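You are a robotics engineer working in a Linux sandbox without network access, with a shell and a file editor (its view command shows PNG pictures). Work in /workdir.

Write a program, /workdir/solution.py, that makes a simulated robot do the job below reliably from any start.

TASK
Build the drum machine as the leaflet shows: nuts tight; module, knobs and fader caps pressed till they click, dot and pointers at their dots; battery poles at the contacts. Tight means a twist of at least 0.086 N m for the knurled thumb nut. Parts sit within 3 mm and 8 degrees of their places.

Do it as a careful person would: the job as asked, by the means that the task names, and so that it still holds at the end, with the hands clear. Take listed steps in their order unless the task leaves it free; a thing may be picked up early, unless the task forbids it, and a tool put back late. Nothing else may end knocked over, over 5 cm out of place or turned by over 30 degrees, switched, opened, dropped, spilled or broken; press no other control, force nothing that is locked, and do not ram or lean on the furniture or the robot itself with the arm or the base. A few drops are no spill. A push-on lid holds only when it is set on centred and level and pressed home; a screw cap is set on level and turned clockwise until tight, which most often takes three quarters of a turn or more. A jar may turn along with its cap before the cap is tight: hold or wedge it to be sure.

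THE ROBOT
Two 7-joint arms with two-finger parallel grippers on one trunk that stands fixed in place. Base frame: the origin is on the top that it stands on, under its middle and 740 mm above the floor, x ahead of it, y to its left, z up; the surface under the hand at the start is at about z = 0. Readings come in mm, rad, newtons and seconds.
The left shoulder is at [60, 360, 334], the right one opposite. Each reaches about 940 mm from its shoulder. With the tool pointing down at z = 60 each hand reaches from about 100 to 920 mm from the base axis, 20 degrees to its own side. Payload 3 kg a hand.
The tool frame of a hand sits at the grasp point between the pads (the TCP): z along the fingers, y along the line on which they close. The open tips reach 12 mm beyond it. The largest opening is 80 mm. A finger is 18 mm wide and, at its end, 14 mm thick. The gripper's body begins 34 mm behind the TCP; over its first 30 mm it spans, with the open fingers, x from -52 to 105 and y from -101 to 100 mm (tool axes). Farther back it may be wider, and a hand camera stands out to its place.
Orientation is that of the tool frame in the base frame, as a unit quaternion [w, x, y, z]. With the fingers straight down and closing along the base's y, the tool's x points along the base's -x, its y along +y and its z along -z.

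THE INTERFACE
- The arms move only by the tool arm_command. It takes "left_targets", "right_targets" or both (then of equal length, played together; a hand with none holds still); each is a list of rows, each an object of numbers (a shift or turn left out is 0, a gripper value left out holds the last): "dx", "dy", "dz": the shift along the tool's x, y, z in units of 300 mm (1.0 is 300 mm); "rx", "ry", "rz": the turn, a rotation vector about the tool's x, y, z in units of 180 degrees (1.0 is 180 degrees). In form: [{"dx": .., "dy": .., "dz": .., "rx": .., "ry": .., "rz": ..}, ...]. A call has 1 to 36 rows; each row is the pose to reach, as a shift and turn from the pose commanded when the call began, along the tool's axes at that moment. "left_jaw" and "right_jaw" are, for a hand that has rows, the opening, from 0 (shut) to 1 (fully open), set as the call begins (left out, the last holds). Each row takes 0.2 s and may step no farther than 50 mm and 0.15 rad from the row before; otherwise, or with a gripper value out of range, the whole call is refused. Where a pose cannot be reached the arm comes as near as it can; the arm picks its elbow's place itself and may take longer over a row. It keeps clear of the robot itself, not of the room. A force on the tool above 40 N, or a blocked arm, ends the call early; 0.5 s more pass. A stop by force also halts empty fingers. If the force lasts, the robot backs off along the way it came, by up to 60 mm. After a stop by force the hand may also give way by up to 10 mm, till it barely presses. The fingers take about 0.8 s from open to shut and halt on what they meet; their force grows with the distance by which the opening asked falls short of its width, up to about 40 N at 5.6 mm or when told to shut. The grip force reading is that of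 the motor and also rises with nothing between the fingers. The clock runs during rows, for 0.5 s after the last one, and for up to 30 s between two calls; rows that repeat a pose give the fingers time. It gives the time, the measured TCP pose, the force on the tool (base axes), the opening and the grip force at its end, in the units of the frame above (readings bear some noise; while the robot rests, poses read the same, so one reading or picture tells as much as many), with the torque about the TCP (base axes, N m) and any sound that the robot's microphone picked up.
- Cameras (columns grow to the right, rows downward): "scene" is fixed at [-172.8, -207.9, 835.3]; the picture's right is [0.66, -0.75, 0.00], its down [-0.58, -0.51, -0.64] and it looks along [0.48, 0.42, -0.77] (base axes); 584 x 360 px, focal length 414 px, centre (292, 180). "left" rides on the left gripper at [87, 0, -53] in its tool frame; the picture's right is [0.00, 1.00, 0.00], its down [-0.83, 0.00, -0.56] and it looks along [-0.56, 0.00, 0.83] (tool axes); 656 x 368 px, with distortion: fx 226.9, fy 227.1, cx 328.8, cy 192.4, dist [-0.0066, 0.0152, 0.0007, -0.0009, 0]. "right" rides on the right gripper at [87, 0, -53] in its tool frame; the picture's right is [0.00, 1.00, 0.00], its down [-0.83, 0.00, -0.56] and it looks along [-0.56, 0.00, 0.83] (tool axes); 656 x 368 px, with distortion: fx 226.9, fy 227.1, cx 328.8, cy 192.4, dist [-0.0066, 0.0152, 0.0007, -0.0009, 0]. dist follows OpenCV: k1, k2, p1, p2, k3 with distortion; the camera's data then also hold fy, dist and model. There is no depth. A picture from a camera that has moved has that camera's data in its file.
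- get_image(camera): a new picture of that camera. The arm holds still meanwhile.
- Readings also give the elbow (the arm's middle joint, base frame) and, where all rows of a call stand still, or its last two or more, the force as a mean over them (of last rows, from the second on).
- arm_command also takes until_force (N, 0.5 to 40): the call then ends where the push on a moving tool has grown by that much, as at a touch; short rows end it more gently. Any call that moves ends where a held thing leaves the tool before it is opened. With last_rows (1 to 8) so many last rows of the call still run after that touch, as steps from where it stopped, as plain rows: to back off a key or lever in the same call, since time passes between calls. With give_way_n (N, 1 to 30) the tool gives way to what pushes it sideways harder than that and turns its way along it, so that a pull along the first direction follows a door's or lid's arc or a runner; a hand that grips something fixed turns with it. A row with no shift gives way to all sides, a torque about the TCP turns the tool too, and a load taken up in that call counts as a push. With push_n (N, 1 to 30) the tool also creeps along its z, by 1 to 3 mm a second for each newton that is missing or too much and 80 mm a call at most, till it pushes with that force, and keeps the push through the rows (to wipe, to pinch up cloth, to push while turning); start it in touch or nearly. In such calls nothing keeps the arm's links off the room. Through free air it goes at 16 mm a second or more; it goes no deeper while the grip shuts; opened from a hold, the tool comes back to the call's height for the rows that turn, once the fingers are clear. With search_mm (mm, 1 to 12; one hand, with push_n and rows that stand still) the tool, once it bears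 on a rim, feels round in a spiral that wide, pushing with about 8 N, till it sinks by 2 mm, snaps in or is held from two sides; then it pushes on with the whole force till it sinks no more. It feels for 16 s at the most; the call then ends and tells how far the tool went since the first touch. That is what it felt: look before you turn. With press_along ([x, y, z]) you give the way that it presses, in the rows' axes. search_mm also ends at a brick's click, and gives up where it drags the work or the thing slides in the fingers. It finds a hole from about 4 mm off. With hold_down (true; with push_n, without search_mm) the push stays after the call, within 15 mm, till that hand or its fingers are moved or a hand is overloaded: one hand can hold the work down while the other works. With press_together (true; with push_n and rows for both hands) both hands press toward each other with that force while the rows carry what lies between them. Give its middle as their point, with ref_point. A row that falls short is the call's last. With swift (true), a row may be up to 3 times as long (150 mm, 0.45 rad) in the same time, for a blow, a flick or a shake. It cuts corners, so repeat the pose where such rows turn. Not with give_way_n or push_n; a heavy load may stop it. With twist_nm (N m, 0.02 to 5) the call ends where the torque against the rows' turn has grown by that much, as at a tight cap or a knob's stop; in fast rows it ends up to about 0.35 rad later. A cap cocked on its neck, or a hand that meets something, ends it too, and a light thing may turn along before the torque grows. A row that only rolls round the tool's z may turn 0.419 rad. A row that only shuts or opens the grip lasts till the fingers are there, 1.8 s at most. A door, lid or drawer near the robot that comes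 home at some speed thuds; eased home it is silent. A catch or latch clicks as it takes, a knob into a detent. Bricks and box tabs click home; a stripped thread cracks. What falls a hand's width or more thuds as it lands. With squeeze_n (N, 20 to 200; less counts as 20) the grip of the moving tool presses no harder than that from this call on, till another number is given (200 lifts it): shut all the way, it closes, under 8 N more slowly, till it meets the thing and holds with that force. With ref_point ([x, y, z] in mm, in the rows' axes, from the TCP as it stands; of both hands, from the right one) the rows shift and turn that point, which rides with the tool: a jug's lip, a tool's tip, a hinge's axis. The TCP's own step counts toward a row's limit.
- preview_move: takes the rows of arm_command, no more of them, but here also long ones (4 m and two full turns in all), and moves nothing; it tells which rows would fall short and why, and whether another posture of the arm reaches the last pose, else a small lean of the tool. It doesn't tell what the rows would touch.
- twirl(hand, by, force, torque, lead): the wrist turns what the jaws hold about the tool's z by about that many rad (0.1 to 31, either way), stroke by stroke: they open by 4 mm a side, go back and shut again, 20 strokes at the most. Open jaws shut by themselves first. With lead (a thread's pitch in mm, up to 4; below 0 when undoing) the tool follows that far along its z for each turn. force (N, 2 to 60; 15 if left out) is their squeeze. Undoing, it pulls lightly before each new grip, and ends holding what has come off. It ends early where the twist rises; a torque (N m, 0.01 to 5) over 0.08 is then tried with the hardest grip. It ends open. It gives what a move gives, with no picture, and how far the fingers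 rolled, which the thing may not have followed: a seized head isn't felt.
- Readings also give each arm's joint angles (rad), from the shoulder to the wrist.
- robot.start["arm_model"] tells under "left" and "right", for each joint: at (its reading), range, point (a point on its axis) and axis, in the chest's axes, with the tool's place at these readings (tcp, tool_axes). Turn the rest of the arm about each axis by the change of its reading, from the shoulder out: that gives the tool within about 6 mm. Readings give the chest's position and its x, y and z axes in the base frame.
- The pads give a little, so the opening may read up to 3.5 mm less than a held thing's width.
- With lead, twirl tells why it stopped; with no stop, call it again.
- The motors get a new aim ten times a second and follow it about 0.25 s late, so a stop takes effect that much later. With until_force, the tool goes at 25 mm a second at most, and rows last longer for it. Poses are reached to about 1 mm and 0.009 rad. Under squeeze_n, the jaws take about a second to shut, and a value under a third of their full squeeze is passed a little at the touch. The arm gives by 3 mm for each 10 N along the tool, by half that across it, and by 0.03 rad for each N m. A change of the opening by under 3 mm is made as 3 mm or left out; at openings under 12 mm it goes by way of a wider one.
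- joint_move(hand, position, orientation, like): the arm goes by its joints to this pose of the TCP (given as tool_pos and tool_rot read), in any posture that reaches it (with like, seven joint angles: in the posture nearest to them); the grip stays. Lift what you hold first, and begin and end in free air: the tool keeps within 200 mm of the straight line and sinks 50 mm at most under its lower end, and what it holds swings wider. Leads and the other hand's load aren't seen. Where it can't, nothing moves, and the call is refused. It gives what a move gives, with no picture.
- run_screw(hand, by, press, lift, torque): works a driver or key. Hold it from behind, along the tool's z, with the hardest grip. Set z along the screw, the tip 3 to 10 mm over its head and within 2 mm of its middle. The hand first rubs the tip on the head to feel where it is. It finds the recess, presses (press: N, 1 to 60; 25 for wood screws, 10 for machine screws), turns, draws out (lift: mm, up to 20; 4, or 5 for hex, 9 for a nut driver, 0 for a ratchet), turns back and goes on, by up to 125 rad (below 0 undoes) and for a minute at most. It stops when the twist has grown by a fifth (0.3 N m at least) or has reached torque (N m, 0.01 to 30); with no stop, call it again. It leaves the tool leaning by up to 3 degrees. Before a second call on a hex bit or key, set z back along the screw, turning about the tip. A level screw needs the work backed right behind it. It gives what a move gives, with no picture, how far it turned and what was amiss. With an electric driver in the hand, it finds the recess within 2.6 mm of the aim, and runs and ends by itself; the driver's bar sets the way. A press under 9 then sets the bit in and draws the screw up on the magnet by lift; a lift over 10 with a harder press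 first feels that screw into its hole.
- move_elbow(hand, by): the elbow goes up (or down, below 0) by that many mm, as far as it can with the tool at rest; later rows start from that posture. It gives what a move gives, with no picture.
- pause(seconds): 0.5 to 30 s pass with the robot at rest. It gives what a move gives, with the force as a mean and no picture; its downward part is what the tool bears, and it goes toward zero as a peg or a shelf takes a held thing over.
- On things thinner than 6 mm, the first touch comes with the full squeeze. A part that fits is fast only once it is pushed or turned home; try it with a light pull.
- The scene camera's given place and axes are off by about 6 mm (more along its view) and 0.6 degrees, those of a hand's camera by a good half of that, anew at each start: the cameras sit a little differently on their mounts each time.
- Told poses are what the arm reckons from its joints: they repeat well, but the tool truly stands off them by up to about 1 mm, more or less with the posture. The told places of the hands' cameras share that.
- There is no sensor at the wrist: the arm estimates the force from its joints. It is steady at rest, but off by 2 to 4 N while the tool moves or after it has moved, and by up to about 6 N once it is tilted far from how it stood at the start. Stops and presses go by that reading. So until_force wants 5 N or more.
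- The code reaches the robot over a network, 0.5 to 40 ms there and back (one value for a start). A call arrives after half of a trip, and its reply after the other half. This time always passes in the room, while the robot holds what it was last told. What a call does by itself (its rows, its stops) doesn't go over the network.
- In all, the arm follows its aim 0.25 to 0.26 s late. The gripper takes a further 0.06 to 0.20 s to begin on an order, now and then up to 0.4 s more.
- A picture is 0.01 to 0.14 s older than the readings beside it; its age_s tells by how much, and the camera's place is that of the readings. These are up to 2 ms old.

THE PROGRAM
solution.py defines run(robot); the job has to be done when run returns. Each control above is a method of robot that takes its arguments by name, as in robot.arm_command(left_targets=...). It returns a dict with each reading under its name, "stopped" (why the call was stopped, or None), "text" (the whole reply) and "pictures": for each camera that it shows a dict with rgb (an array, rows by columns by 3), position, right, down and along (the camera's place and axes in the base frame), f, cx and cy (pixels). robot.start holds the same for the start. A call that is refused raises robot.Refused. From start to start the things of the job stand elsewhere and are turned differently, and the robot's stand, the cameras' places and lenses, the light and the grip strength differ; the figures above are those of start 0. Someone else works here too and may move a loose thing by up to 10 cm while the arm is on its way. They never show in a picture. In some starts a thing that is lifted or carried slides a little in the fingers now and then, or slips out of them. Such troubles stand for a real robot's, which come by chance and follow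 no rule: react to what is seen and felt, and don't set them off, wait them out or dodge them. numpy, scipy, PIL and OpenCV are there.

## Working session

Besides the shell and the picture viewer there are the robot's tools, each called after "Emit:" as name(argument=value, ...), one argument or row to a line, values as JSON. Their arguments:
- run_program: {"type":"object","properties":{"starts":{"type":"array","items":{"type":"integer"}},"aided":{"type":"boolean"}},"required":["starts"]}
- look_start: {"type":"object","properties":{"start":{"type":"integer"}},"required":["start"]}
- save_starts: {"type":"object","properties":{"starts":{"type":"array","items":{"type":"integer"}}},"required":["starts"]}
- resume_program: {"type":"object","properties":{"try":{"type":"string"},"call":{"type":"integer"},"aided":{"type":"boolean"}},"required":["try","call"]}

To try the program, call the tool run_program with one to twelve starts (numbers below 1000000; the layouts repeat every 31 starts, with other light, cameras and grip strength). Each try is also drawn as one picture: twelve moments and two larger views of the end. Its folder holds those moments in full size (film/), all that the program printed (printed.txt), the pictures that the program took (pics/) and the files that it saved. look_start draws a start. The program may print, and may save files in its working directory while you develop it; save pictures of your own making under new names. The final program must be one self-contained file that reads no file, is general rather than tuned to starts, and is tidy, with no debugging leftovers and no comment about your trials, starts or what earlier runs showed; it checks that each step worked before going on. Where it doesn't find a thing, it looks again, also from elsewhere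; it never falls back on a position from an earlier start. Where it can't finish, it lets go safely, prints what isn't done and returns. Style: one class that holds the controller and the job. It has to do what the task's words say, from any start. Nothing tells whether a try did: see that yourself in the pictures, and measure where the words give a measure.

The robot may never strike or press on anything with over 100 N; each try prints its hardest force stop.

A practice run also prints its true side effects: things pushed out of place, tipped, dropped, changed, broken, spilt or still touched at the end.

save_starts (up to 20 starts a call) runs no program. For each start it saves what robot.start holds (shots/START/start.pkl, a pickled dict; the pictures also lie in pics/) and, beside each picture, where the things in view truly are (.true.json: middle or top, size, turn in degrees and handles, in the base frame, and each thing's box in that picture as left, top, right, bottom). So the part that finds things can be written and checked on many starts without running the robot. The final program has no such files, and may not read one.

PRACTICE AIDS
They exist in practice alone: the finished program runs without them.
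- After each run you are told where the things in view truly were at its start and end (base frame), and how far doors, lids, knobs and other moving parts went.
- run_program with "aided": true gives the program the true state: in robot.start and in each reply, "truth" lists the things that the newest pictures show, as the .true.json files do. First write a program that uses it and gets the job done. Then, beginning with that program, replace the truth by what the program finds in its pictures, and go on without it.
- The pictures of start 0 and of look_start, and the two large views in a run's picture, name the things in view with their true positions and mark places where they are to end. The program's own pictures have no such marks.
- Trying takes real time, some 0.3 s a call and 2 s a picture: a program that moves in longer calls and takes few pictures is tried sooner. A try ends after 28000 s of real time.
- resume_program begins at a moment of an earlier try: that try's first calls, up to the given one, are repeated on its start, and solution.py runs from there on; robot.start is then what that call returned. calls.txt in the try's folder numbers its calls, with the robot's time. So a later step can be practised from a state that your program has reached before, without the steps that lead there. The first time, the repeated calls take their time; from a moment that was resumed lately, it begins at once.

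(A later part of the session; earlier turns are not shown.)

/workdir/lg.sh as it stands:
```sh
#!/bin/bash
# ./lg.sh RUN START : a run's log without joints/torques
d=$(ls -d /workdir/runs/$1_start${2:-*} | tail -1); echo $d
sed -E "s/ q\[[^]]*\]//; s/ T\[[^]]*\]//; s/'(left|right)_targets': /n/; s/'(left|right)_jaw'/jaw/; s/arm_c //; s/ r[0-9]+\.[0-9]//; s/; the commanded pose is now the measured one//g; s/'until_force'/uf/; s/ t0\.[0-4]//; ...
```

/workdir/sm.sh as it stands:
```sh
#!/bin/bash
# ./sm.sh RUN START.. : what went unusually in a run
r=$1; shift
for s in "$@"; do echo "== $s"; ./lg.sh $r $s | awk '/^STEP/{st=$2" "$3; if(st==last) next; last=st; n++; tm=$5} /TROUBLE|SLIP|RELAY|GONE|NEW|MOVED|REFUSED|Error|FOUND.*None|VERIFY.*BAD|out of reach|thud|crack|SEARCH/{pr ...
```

```bash
cd /workdir; cat runs/055_*/printed.txt; W=200 ./sm.sh 055 1012 1013 1014 1015 1016 1017 | sed -E 's/head pan.*//; s/@ .*//'
```

```text
== 1012
[8 plate] TROUBLE attempt the plate does not go into its seat 
[8 plate] RELAY right plate
[8 plate] TROUBLE attempt the plate has to be taken anew 
[12 nut] RELAY right nut
[12 nut] TROUBLE attempt the nut does not go into its seat 
[12 nut]  #428 joint r {} -> [249. -20.6 351. ] y-120.0 t30.0 F[-2.5, 0.4, -2.8] w16.3 g41.9 t796 heard: thud
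[12 nut] TROUBLE attempt the nut does not go into its seat 
[12 nut] RELAY right nut
[12 nut] TROUBLE attempt the nut has to be taken anew 
[12 nut] TROUBLE attempt the nut does not go into its seat 
[12 nut] TROUBLE attempt the nut does not go into its seat 
[12 nut] RELAY right nut
[12 nut] TROUBLE attempt the nut has to be taken anew 
last step 18 cap t1150 real time 2045 cpu 60 calls 653
== 1013
[0 module] RELAY left module
[1 battery] RELAY left battery
[2 pad] MOVED pad red [177.5 -11.37] [174.7 -5. ]
[4 pad] MOVED pad red [174.7 -5. ] [175.02 -11.21]
[6 pad]  REFUSED joint_move {} joint_move was refused: it found no way there; nothing moved to [264.18 -337.97 114.11] q [-1.32 0.81 0.03 1.42 -0.01 0.91 2.1 ] from [-1.01 0.39 0.85 0.95 -0.3 1.91 1.1
[6 pad]  REFUSED joint_move {} joint_move was refused: it found no way there; nothing moved to [264.18 -337.97 114.11] q [-1.32 0.81 0.03 1.42 -0.01 0.91 2.1 ] from [-1.13 0.59 0.41 1.18 -0.14 1.42 1.
[6 pad]  REFUSED joint_move {} joint_move was refused: it found no way there; nothing moved to [264.18 -337.97 114.11] q [-1.32 0.81 0.03 1.42 -0.01 0.91 2.1 ] from [-1.23 0.7 0.24 1.3 -0.08 1.18 1.84
[6 pad]  REFUSED joint_move {} joint_move was refused: it found no way there; nothing moved to [264.18 -337.97 114.11] q [-1.32 0.81 0.03 1.42 -0.01 0.91 2.1 ] from [-1.25 0.75 0.1 1.36 -0.01 1.04 1.9
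[6 pad]  REFUSED joint_move {} joint_move was refused: it found no way there; nothing moved to [264.18 -337.97 114.11] q [-1.32 0.81 0.03 1.42 -0.01 0.91 2.1 ] from [-1.26 0.78 0.06 1.39 -0. 0.98 2.01
[7 pad] RELAY left pad
[11 nut] RELAY left nut
[15 knob] RELAY left knob
last step 18 cap t1064 real time 1794 cpu 61 calls 595
== 1014
[1 battery] MOVED battery orange [458.61 142.74] [449.13 141.74]
[1 battery] MOVED battery orange [458.43 143.3 ] [449.91 142.41]
[3 pad]  REFUSED joint_move {} joint_move was refused: it found no way there; nothing moved to [262.39 143.66 98.45] q [1.15 0.65 -1.6 2.93 1.27 0.69 1.09] from [0.72 0.34 -1.76 2.77 0.68 0.55 1.31] o
[3 pad]  REFUSED joint_move {} joint_move was refused: it found no way there; nothing moved to [262.39 143.66 98.45] q [1.15 0.65 -1.6 2.93 1.27 0.69 1.09] from [0.92 0.49 -1.69 2.84 0.95 0.62 1.21] o
[3 pad]  REFUSED joint_move {} joint_move was refused: it found no way there; nothing moved to [255.48 112.87 107.66] q [1.04 0.56 -1.65 2.88 1.1 0.65 1.16] from [0.92 0.49 -1.69 2.84 0.95 0.62 1.21] 
[6 pad] RELAY left pad
[7 pad] MOVED pad yellow [428.04 -282.76] [420.37 -282.97]
[7 pad] RELAY left pad
[12 nut]  REFUSED joint_move {} joint_move was refused: it found no way there; nothing moved to [322.63 232.24 89.57] q [1.49 0.51 -1.58 2.94 1.23 0.55 0.43] from [0.79 0.32 -1.44 2.73 0.73 0.48 0.56]
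[12 nut]  REFUSED joint_move {} joint_move was refused: it found no way there; nothing moved to [322.63 232.24 89.57] q [1.49 0.51 -1.58 2.94 1.23 0.55 0.43] from [1.11 0.41 -1.51 2.82 0.96 0.51 0.5 ]
[12 nut]  REFUSED joint_move {} joint_move was refused: it found no way there; nothing moved to [330.17 199.17 91.82] q [1.3 0.46 -1.54 2.88 1.09 0.53 0.47] from [1.11 0.41 -1.51 2.82 0.96 0.51 0.5 ] 
[12 nut]  #433 l {uf: 12, n3} -> [322. 232.8 71.7] y-97.0 F[0.2, 0.1, 2.3] w16.4 g42.4 t860 left hand out of reach, approached as far as the arm can: row 2 (row 2: joint 4 at its end (1 is at the shou
[12 nut]  #436 l {uf: 9, n5} -> [321.7 232.1 68.1] y-97.1 F[-0.4, 0.4, 2.1] w16.4 g42.0 t864 left hand out of reach, approached as far as the arm can: row 4 (row 4: the arm would meet the robot's body
[12 nut] TROUBLE attempt the nut does not go into its seat 
[12 nut]  #438 l {n3} -> [321.6 232.1 67.6] y-97.0 F[-0.6, -0.2, 1.4] w16.4 g42.0 t866 left hand out of reach, approached as far as the arm can: row 1 (row 1: joint 4 at its end (1 is at the shoulder)
[12 nut]  REFUSED joint_move {} joint_move was refused: it found no way there; nothing moved to [346.76 212.87 101.41] q [1.43 0.39 -1.64 2.89 0.97 0.47 -0.09] from [0.77 0.27 -1.22 2.71 0.65 0.42 0.6
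[12 nut]  REFUSED joint_move {} joint_move was refused: it found no way there; nothing moved to [346.76 212.87 101.41] q [1.43 0.39 -1.64 2.89 0.97 0.47 -0.09] from [1.07 0.32 -1.41 2.79 0.8 0.44 0.3 
[12 nut]  REFUSED joint_move {} joint_move was refused: it found no way there; nothing moved to [346.76 212.87 101.41] q [1.43 0.39 -1.64 2.89 0.97 0.47 -0.09] from [1.25 0.36 -1.53 2.84 0.89 0.46 0.1
[12 nut]  REFUSED joint_move {} joint_move was refused: it found no way there; nothing moved to [321.68 232.46 90.01] q [1.49 0.53 -1.58 2.94 1.24 0.56 -0.63] from [1.45 0.34 -1.68 2.9 0.91 0.43 -0.04
[12 nut]  REFUSED joint_move {} joint_move was refused: it found no way there; nothing moved to [333.78 223.72 95.47] q [1.46 0.46 -1.61 2.92 1.11 0.52 -0.36] from [1.45 0.34 -1.68 2.9 0.91 0.43 -0.04
[12 nut]  REFUSED joint_move {} joint_move was refused: it found no way there; nothing moved to [321.68 232.46 90.01] q [1.49 0.53 -1.58 2.94 1.24 0.56 -0.63] from [1.61 0.26 -1.82 2.97 0.82 0.34 -0.2
[12 nut]  #448 l {uf: 12, n3} -> [322.9 231.5 71.3] y-37.9 F[0.1, -0.6, 1.9] w16.4 g41.8 t876 left hand out of reach, approached as far as the arm can: row 2 (row 2: joint 4 at its end (1 is at the sh
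last step 18 cap t1138 real time 1805 cpu 67 calls 615
== 1015
[1 battery] MOVED battery orange [456.61 197. ] [450.23 197.58]
[1 battery] MOVED battery orange [460.02 199.27] [448.51 196.9 ]
[4 pad] MOVED pad yellow [262.11 -274.45] [264.09 -281.57]
[4 pad] MOVED pad red [127.53 -67.42] [119.96 -66.42]
[5 pad] MOVED pad red [119.96 -66.42] [127.29 -66.4 ]
[5 pad]  REFUSED joint_move {} joint_move was refused: it found no way there; nothing moved to [225.51 104.36 97.89] q [0.94 0.51 -1.62 2.92 1.16 0.57 1.33] from [0.48 0.49 -1.5 2.82 1.1 0.56 1.07] ot
[5 pad]  REFUSED joint_move {} joint_move was refused: it found no way there; nothing moved to [194.29 67.61 97.79] q [0.71 0.5 -1.56 2.87 1.13 0.56 1.2 ] from [0.48 0.49 -1.5 2.82 1.1 0.56 1.07] othe
[5 pad]  REFUSED joint_move {} joint_move was refused: it found no way there; nothing moved to [225.51 104.36 97.89] q [0.94 0.51 -1.62 2.92 1.16 0.57 1.33] from [0.84 0.3 -1.71 2.92 0.87 0.39 1.41] o
[5 pad] TROUBLE attempt the left hand did not arrive: stopped in row 2 (left hand): the arm was blocked (arm near the robot's body) 
[5 pad]  REFUSED joint_move {} joint_move was refused: it found no way there; nothing moved to [225.43 104.39 97.78] q [0.94 0.54 -1.61 2.92 1.18 0.58 2.89] from [1.16 0.3 -1.92 2.97 0.8 0.4 1.58] oth
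[5 pad]  REFUSED joint_move {} joint_move was refused: it found no way there; nothing moved to [225.28 102.68 106.14] q [1.05 0.41 -1.77 2.94 0.98 0.49 2.2 ] from [1.16 0.3 -1.92 2.97 0.8 0.4 1.58] ot
[5 pad]  REFUSED joint_move {} joint_move was refused: it found no way there; nothing moved to [225.08 103.05 106.26] q [1.11 0.35 -1.85 2.96 0.88 0.44 1.86] from [1.16 0.3 -1.92 2.97 0.8 0.4 1.58] ot
[5 pad]  REFUSED joint_move {} joint_move was refused: it found no way there; nothing moved to [225.43 104.39 97.78] q [0.94 0.54 -1.61 2.92 1.18 0.58 2.89] from [1.11 0.36 -1.85 2.96 0.89 0.45 1.93] 
[5 pad]  REFUSED joint_move {} joint_move was refused: it found no way there; nothing moved to [225.41 102.9 104.78] q [1.02 0.45 -1.72 2.94 1.04 0.52 2.41] from [1.11 0.36 -1.85 2.96 0.89 0.45 1.93] 
[5 pad]  REFUSED joint_move {} joint_move was refused: it found no way there; nothing moved to [225.24 102.68 106.37] q [1.07 0.4 -1.79 2.95 0.96 0.48 2.13] from [1.11 0.36 -1.85 2.96 0.89 0.45 1.93] 
[5 pad]  REFUSED joint_move {} joint_move was refused: it found no way there; nothing moved to [225.43 104.39 97.78] q [0.94 0.54 -1.61 2.92 1.18 0.58 2.89] from [1.11 0.36 -1.84 2.96 0.9 0.44 2.34] o
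[5 pad]  REFUSED joint_move {} joint_move was refused: it found no way there; nothing moved to [225.47 103.19 103.34] q [1. 0.48 -1.69 2.93 1.08 0.54 2.55] from [1.11 0.36 -1.84 2.96 0.9 0.44 2.34] ot
[5 pad]  REFUSED joint_move {} joint_move was refused: it found no way there; nothing moved to [225.43 104.39 97.78] q [0.94 0.54 -1.61 2.92 1.18 0.58 2.89] from [1.1 0.32 -1.84 2.96 0.86 0.41 2.78] o
[5 pad] TROUBLE attempt the pad does not go into its seat 
[5 pad] RELAY left pad
[5 pad] TROUBLE attempt the pad has to be taken anew 
[5 pad]  REFUSED joint_move {} joint_move was refused: it found no way there; nothing moved to [225.5 104.15 98.73] q [0.94 0.56 -1.61 2.91 1.18 0.61 2.89] from [0. 0.01 -1.25 2.34 0. 0.8 3.46] other 
[5 pad]  REFUSED joint_move {} joint_move was refused: it found no way there; nothing moved to [225.5 104.15 98.73] q [0.94 0.56 -1.61 2.91 1.18 0.61 2.89] from [0.49 0.28 -1.47 2.61 0.58 0.71 3.18] o
[5 pad]  REFUSED joint_move {} joint_move was refused: it found no way there; nothing moved to [225.5 104.15 98.73] q [0.94 0.56 -1.61 2.91 1.18 0.61 2.89] from [0.71 0.45 -1.53 2.75 0.91 0.69 3.02] o
[5 pad]  #198 l {uf: 12, n3} -> [225.5 104.4 71.6] y91.6 t0.5 F[0.4, -1.1, 1.9] w28.2 g27.4 t319 left hand out of reach, approached as far as the arm can: row 2 (row 2: the arm would meet the robot's 
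[5 pad] TROUBLE attempt the left hand did not arrive: it fell short 
[5 pad]  REFUSED joint_move {} joint_move was refused: it found no way there; nothing moved to [225.26 103.79 98.64] q [0.94 0.52 -1.62 2.92 1.16 0.58 -1.81] from [1.18 0.26 -1.96 2.97 0.73 0.36 3.2 ]
[5 pad]  REFUSED joint_move {} joint_move was refused: it found no way there; nothing moved to [225. 101.74 106.05] q [1.06 0.39 -1.79 2.94 0.94 0.47 0.7 ] from [1.18 0.26 -1.96 2.97 0.73 0.36 3.2 ] o
[5 pad]  REFUSED joint_move {} joint_move was refused: it found no way there; nothing moved to [225.26 103.79 98.64] q [0.94 0.52 -1.62 2.92 1.16 0.58 -1.81] from [1.08 0.36 -1.82 2.95 0.89 0.45 1.91]
[5 pad]  REFUSED joint_move {} joint_move was refused: it found no way there; nothing moved to [225.06 101.95 105.32] q [1.03 0.43 -1.75 2.94 1. 0.5 0.07] from [1.08 0.36 -1.82 2.95 0.89 0.45 1.91] ot
[5 pad]  REFUSED joint_move {} joint_move was refused: it found no way there; nothing moved to [224.99 101.74 106.14] q [1.08 0.37 -1.81 2.95 0.91 0.46 1.04] from [1.08 0.36 -1.82 2.95 0.89 0.45 1.91]
[5 pad]  REFUSED joint_move {} joint_move was refused: it found no way there; nothing moved to [225.26 103.79 98.64] q [0.94 0.52 -1.62 2.92 1.16 0.58 -1.81] from [1.1 0.35 -1.85 2.95 0.87 0.44 1.53] 
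[5 pad]  REFUSED joint_move {} joint_move was refused: it found no way there; nothing moved to [225.09 102.07 104.91] q [1.02 0.44 -1.73 2.93 1.01 0.51 -0.14] from [1.1 0.35 -1.85 2.95 0.87 0.44 1.53]
[5 pad]  REFUSED joint_move {} joint_move was refused: it found no way there; nothing moved to [225. 101.74 106.05] q [1.06 0.39 -1.79 2.94 0.94 0.47 0.7 ] from [1.1 0.35 -1.85 2.95 0.87 0.44 1.53] ot
[5 pad]  REFUSED joint_move {} joint_move was refused: it found no way there; nothing moved to [224.99 101.75 106.13] q [1.08 0.37 -1.82 2.95 0.91 0.45 1.11] from [1.1 0.35 -1.85 2.95 0.87 0.44 1.53] 
[5 pad]  REFUSED joint_move {} joint_move was refused: it found no way there; nothing moved to [225.26 103.79 98.64] q [0.94 0.52 -1.62 2.92 1.16 0.58 -1.81] from [1.09 0.35 -1.84 2.95 0.88 0.44 1.33]
[5 pad]  REFUSED joint_move {} joint_move was refused: it found no way there; nothing moved to [225.1 102.11 104.76] q [1.02 0.44 -1.73 2.93 1.02 0.51 -0.21] from [1.09 0.35 -1.84 2.95 0.88 0.44 1.33]
[5 pad]  REFUSED joint_move {} joint_move was refused: it found no way there; nothing moved to [225.01 101.77 105.95] q [1.05 0.4 -1.78 2.94 0.95 0.48 0.56] from [1.09 0.35 -1.84 2.95 0.88 0.44 1.33] 
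[5 pad]  REFUSED joint_move {} joint_move was refused: it found no way there; nothing moved to [224.99 101.73 106.14] q [1.07 0.38 -1.81 2.95 0.92 0.46 0.97] from [1.09 0.35 -1.84 2.95 0.88 0.44 1.33]
[5 pad]  REFUSED joint_move {} joint_move was refused: it found no way there; nothing moved to [225.26 103.79 98.64] q [0.94 0.52 -1.62 2.92 1.16 0.58 -1.81] from [1.14 0.33 -1.89 2.96 0.83 0.41 1.04]
[5 pad]  REFUSED joint_move {} joint_move was refused: it found no way there; nothing moved to [225.12 102.26 104.24] q [1.01 0.45 -1.71 2.93 1.04 0.52 -0.42] from [1.14 0.33 -1.89 2.96 0.83 0.41 1.04
[5 pad]  REFUSED joint_move {} joint_move was refused: it found no way there; nothing moved to [225.04 101.85 105.64] q [1.04 0.41 -1.76 2.94 0.98 0.49 0.28] from [1.14 0.33 -1.89 2.96 0.83 0.41 1.04]
[5 pad]  REFUSED joint_move {} joint_move was refused: it found no way there; nothing moved to [225.01 101.75 106. ] q [1.06 0.4 -1.78 2.94 0.95 0.48 0.63] from [1.14 0.33 -1.89 2.96 0.83 0.41 1.04] o
[5 pad]  REFUSED joint_move {} joint_move was refused: it found no way there; nothing moved to [225.26 103.79 98.64] q [0.94 0.52 -1.62 2.92 1.16 0.58 -1.81] from [1.19 0.29 -1.97 2.97 0.75 0.38 0.76]
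[5 pad]  REFUSED joint_move {} joint_move was refused: it found no way there; nothing moved to [225.14 102.37 103.85] q [1. 0.46 -1.7 2.93 1.05 0.53 -0.56] from [1.19 0.29 -1.97 2.97 0.75 0.38 0.76] o
[5 pad]  REFUSED joint_move {} joint_move was refused: it found no way there; nothing moved to [225.06 101.95 105.32] q [1.03 0.43 -1.75 2.94 1. 0.5 0.07] from [1.19 0.29 -1.97 2.97 0.75 0.38 0.76] ot
[5 pad]  REFUSED joint_move {} joint_move was refused: it found no way there; nothing moved to [225.03 101.83 105.73] q [1.04 0.41 -1.76 2.94 0.97 0.49 0.35] from [1.19 0.29 -1.97 2.97 0.75 0.38 0.76]
[5 pad]  REFUSED joint_move {} joint_move was refused: it found no way there; nothing moved to [225.26 103.79 98.64] q [0.94 0.52 -1.62 2.92 1.16 0.58 -1.81] from [1.23 0.26 -2.02 2.98 0.7 0.36 0.47] 
[5 pad]  REFUSED joint_move {} joint_move was refused: it found no way there; nothing moved to [225.17 102.56 103.19] q [0.99 0.47 -1.69 2.93 1.07 0.54 -0.76] from [1.23 0.26 -2.02 2.98 0.7 0.36 0.47]
[5 pad]  REFUSED joint_move {} joint_move was refused: it found no way there; nothing moved to [225.1 102.11 104.76] q [1.02 0.44 -1.73 2.93 1.02 0.51 -0.21] from [1.23 0.26 -2.02 2.98 0.7 0.36 0.47] 
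[5 pad]  REFUSED joint_move {} joint_move was refused: it found no way there; nothing moved to [225.06 101.95 105.32] q [1.03 0.43 -1.75 2.94 1. 0.5 0.07] from [1.23 0.26 -2.02 2.98 0.7 0.36 0.47] oth
[5 pad]  REFUSED joint_move {} joint_move was refused: it found no way there; nothing moved to [225.26 103.79 98.64] q [0.94 0.52 -1.62 2.92 1.16 0.58 -1.81] from [1.27 0.25 -2.07 2.98 0.65 0.36 0.18]
[5 pad]  REFUSED joint_move {} joint_move was refused: it found no way there; nothing moved to [225.19 102.7 102.7 ] q [0.99 0.48 -1.68 2.93 1.08 0.54 -0.9 ] from [1.27 0.25 -2.07 2.98 0.65 0.36 0.18]
[5 pad]  REFUSED joint_move {} joint_move was refused: it found no way there; nothing moved to [225.13 102.32 104.05] q [1. 0.45 -1.71 2.93 1.04 0.52 -0.49] from [1.27 0.25 -2.07 2.98 0.65 0.36 0.18] 
[5 pad]  REFUSED joint_move {} joint_move was refused: it found no way there; nothing moved to [225.11 102.16 104.59] q [1.01 0.44 -1.72 2.93 1.03 0.51 -0.28] from [1.27 0.25 -2.07 2.98 0.65 0.36 0.18
[5 pad]  REFUSED joint_move {} joint_move was refused: it found no way there; nothing moved to [225.26 103.79 98.64] q [0.94 0.52 -1.62 2.92 1.16 0.58 -1.81] from [1.33 0.22 -2.15 2.99 0.57 0.33 -0.09
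[5 pad]  REFUSED joint_move {} joint_move was refused: it found no way there; nothing moved to [225.21 102.92 101.91] q [0.98 0.49 -1.67 2.92 1.1 0.55 -1.11] from [1.33 0.22 -2.15 2.99 0.57 0.33 -0.09
[5 pad]  REFUSED joint_move {} joint_move was refused: it found no way there; nothing moved to [225.17 102.56 103.19] q [0.99 0.47 -1.69 2.93 1.07 0.54 -0.76] from [1.33 0.22 -2.15 2.99 0.57 0.33 -0.0
[5 pad]  REFUSED joint_move {} joint_move was refused: it found no way there; nothing moved to [225.26 103.79 98.64] q [0.94 0.52 -1.62 2.92 1.16 0.58 -1.81] from [1.37 0.2 -2.2 2.99 0.53 0.31 -0.4 ] 
[5 pad]  REFUSED joint_move {} joint_move was refused: it found no way there; nothing moved to [225.23 103.08 101.33] q [0.97 0.49 -1.66 2.92 1.11 0.56 -1.25] from [1.37 0.2 -2.2 2.99 0.53 0.31 -0.4 ]
[5 pad]  REFUSED joint_move {} joint_move was refused: it found no way there; nothing moved to [225.2 102.77 102.45] q [0.98 0.48 -1.68 2.93 1.09 0.54 -0.97] from [1.37 0.2 -2.2 2.99 0.53 0.31 -0.4 ] 
[5 pad]  REFUSED joint_move {} joint_move was refused: it found no way there; nothing moved to [225.26 103.79 98.64] q [0.94 0.52 -1.62 2.92 1.16 0.58 -1.81] from [1.41 0.19 -2.25 2.99 0.5 0.3 -0.7 ] 
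[5 pad]  REFUSED joint_move {} joint_move was refused: it found no way there; nothing moved to [225.25 103.33 100.39] q [0.96 0.51 -1.64 2.92 1.13 0.57 -1.46] from [1.41 0.19 -2.25 2.99 0.5 0.3 -0.7 ]
[5 pad]  REFUSED joint_move {} joint_move was refused: it found no way there; nothing moved to [225.26 103.79 98.64] q [0.94 0.52 -1.62 2.92 1.16 0.58 -1.81] from [1.48 0.17 -2.34 3. 0.43 0.29 -0.99] 
[6 pad] MOVED pad yellow [264.09 -281.57] [265.87 -275.5 ]
[8 plate] RELAY right plate
[12 nut] RELAY right nut
[13 knob] MOVED cap orange [440.01 -5. ] [441.51 -11.23]
[15 knob] MOVED cap orange [441.51 -11.23] [439.86 -4.7 ]
[16 knob] RELAY left knob
[18 cap] RELAY right cap
last step 18 cap t1183 real time 1987 cpu 63 calls 655
== 1016
[]  REFUSED joint_move {} joint_move was refused: it found no way there; nothing moved to [360.4 295.31 115. ] q [-1.27 -0.5 1.35 2.93 1.02 0.58 3.39] from [-1.22 -0.43 1.28 2.95 0.94 0.52 0.3 ] other
[]  REFUSED joint_move {} joint_move was refused: it found no way there; nothing moved to [360.4 295.31 115. ] q [-1.27 -0.5 1.35 2.93 1.02 0.58 3.39] from [-1.24 -0.45 1.3 2.94 0.96 0.54 1.83] other 
[]  REFUSED joint_move {} joint_move was refused: it found no way there; nothing moved to [360.4 295.31 115. ] q [-1.27 -0.5 1.35 2.93 1.02 0.58 3.39] from [-1.25 -0.46 1.31 2.94 0.98 0.55 2.58] other
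[]  REFUSED joint_move {} joint_move was refused: it found no way there; nothing moved to [360.37 295.31 115.12] q [-1.27 -0.49 1.34 2.94 1.01 0.57 2.98] from [-1.25 -0.46 1.31 2.94 0.98 0.55 2.58] ot
[]  REFUSED joint_move {} joint_move was refused: it found no way there; nothing moved to [360.35 295.31 115.17] q [-1.26 -0.48 1.33 2.94 1. 0.56 2.78] from [-1.25 -0.46 1.31 2.94 0.98 0.55 2.58] othe
[]  REFUSED joint_move {} joint_move was refused: it found no way there; nothing moved to [360.4 295.31 115. ] q [-1.27 -0.5 1.35 2.93 1.02 0.58 3.39] from [-1.26 -0.47 1.33 2.94 0.99 0.55 2.93] other
[]  REFUSED joint_move {} joint_move was refused: it found no way there; nothing moved to [360.38 295.31 115.09] q [-1.27 -0.49 1.34 2.94 1.01 0.57 3.12] from [-1.26 -0.47 1.33 2.94 0.99 0.55 2.93] ot
[0 module] RELAY left module
[1 battery] RELAY left battery
[1 battery] MOVED battery orange [459.85 100.49] [467.58 93.8 ]
[2 pad]  #153 r {n4} -> [250.3 362.3 124.7] y162.6 t0.6 F[-1.7, -0.8, -1.6] w27.7 g33.0 t260 right hand out of reach, approached as far as the arm can: row 3 (row 3: the arm would meet the other arm; 
[2 pad] TROUBLE attempt the right hand did not arrive: it fell short 
[2 pad] RELAY right pad
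[2 pad] TROUBLE attempt the pad has to be taken anew 
[2 pad]  REFUSED joint_move {} joint_move was refused: it found no way there; nothing moved to [320.28 313.01 130.17] q [0.94 0.18 -1.24 2.62 -2.76 -0.49 -0.27] from [-0.35 0.1 -0.03 2.5 -1.38 -0. 0.7
[2 pad]  REFUSED joint_move {} joint_move was refused: it found no way there; nothing moved to [459.54 330.77 133.65] q [0.28 0.14 -0.62 2.56 -2.07 -0.25 0.26] from [-0.35 0.1 -0.03 2.5 -1.38 -0. 0.79
[2 pad]  REFUSED joint_move {} joint_move was refused: it found no way there; nothing moved to [320.28 313.01 130.17] q [0.94 0.18 -1.24 2.62 -2.76 -0.49 -0.27] from [-0.1 0.12 -0.26 2.52 -1.77 -0.12 
[7 pad] RELAY left pad
[8 plate] RELAY left plate
[11 nut] RELAY right nut
[12 nut] RELAY right nut
[12 nut]  REFUSED joint_move {} joint_move was refused: it found no way there; nothing moved to [256.41 431.21 89.09] q [-0.41 0.12 0.88 2.79 2.81 -0.29 0.63] from [-0.68 0.1 0.03 2.5 1.37 -0.01 0.78]
[12 nut] TROUBLE attempt the left hand did not arrive: stopped in row 9 (left hand): the arm was blocked (arm near the robot's body) 
[12 nut] TROUBLE attempt the left hand did not arrive: stopped in row 5 (left hand): the arm was blocked (arm near the robot's body) 
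[13 knob]  REFUSED joint_move {} joint_move was refused: it found no way there; nothing moved to [327.94 431.82 141.53] q [-0.74 -1.14 1.39 2.98 1.32 1.17 2.03] from [-1.03 0.21 1.47 2.75 2.62 -0.42 0
[13 knob]  REFUSED joint_move {} joint_move was refused: it found no way there; nothing moved to [412.04 440.49 140.53] q [-0.87 -0.45 1.4 2.86 2.03 0.35 1.13] from [-1.03 0.21 1.47 2.75 2.62 -0.42 0.
[13 knob]  REFUSED joint_move {} joint_move was refused: it found no way there; nothing moved to [327.94 431.82 141.53] q [-0.74 -1.14 1.39 2.98 1.32 1.17 2.03] from [-0.91 -0.13 1.4 2.81 2.33 -0.03 0
[13 knob]  REFUSED joint_move {} joint_move was refused: it found no way there; nothing moved to [410.05 455. 145.3 ] q [-0.84 -0.61 1.4 2.89 1.86 0.54 1.34] from [-0.91 -0.13 1.4 2.81 2.33 -0.03 0.74
[13 knob]  REFUSED joint_move {} joint_move was refused: it found no way there; nothing moved to [327.94 431.82 141.53] q [-0.74 -1.14 1.39 2.98 1.32 1.17 2.03] from [-0.88 -0.33 1.39 2.83 2.14 0.21 0
[13 knob]  REFUSED joint_move {} joint_move was refused: it found no way there; nothing moved to [401.37 460.71 145.46] q [-0.82 -0.71 1.4 2.91 1.75 0.67 1.48] from [-0.88 -0.33 1.39 2.83 2.14 0.21 0.
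[13 knob]  REFUSED joint_move {} joint_move was refused: it found no way there; nothing moved to [412.98 445.83 142.76] q [-0.86 -0.5 1.4 2.87 1.97 0.41 1.2 ] from [-0.88 -0.33 1.39 2.83 2.14 0.21 0.9
[13 knob]  REFUSED joint_move {} joint_move was refused: it found no way there; nothing moved to [327.94 431.82 141.53] q [-0.74 -1.14 1.39 2.98 1.32 1.17 2.03] from [-0.63 -0.27 1.15 2.85 1.87 0.22 1
[13 knob]  REFUSED joint_move {} joint_move was refused: it found no way there; nothing moved to [379.64 460.06 142.95] q [-0.79 -0.87 1.4 2.94 1.59 0.86 1.69] from [-0.63 -0.27 1.15 2.85 1.87 0.22 1.
[13 knob]  REFUSED joint_move {} joint_move was refused: it found no way there; nothing moved to [327.94 431.82 141.53] q [-0.74 -1.14 1.39 2.98 1.32 1.17 2.03] from [-0.33 -0.32 0.87 2.96 1.23 0.3 1.
[17 cap]  REFUSED joint_move {} joint_move was refused: it found no way there; nothing moved to [312.57 403.55 88.84] q [-0.59 0.25 0.91 2.67 2.58 -0.37 -0.37] from [-1.2 -0.68 1.15 2.99 0.99 0.75 0.4
[17 cap]  REFUSED joint_move {} joint_move was refused: it found no way there; nothing moved to [312.57 403.55 88.84] q [-0.59 0.25 0.91 2.67 2.58 -0.37 -0.37] from [-0.94 -0.26 1.07 2.83 1.78 0.24 0.
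last step 18 cap t1516 real time 2449 cpu 97 calls 858
== 1017
[1 battery] TROUBLE attempt the fingers did not shut on the battery 
[1 battery] GONE battery orange [143. 21.69]
[1 battery] NEW battery orange [118.7 -58.44] 0.85
[1 battery] MOVED battery orange [118.7 -58.44] [115.97 -49.95]
[6 pad] RELAY left pad
[8 plate]  REFUSED arm_command {n2} the plate slipped out of the fingers
[8 plate] TROUBLE attempt the plate slipped out of the fingers 
[8 plate] SLIP plate from [268.87 337.22] at [294.5 323.6 92.3]
[8 plate] SEARCH ('plate', 'cream') [('right', np.float64(294.5), np.float64(323.6), 300.0)]
[12 nut] RELAY left nut
[18 cap] RELAY left cap
last step 18 cap t1087 real time 1826 cpu 77 calls 636
```

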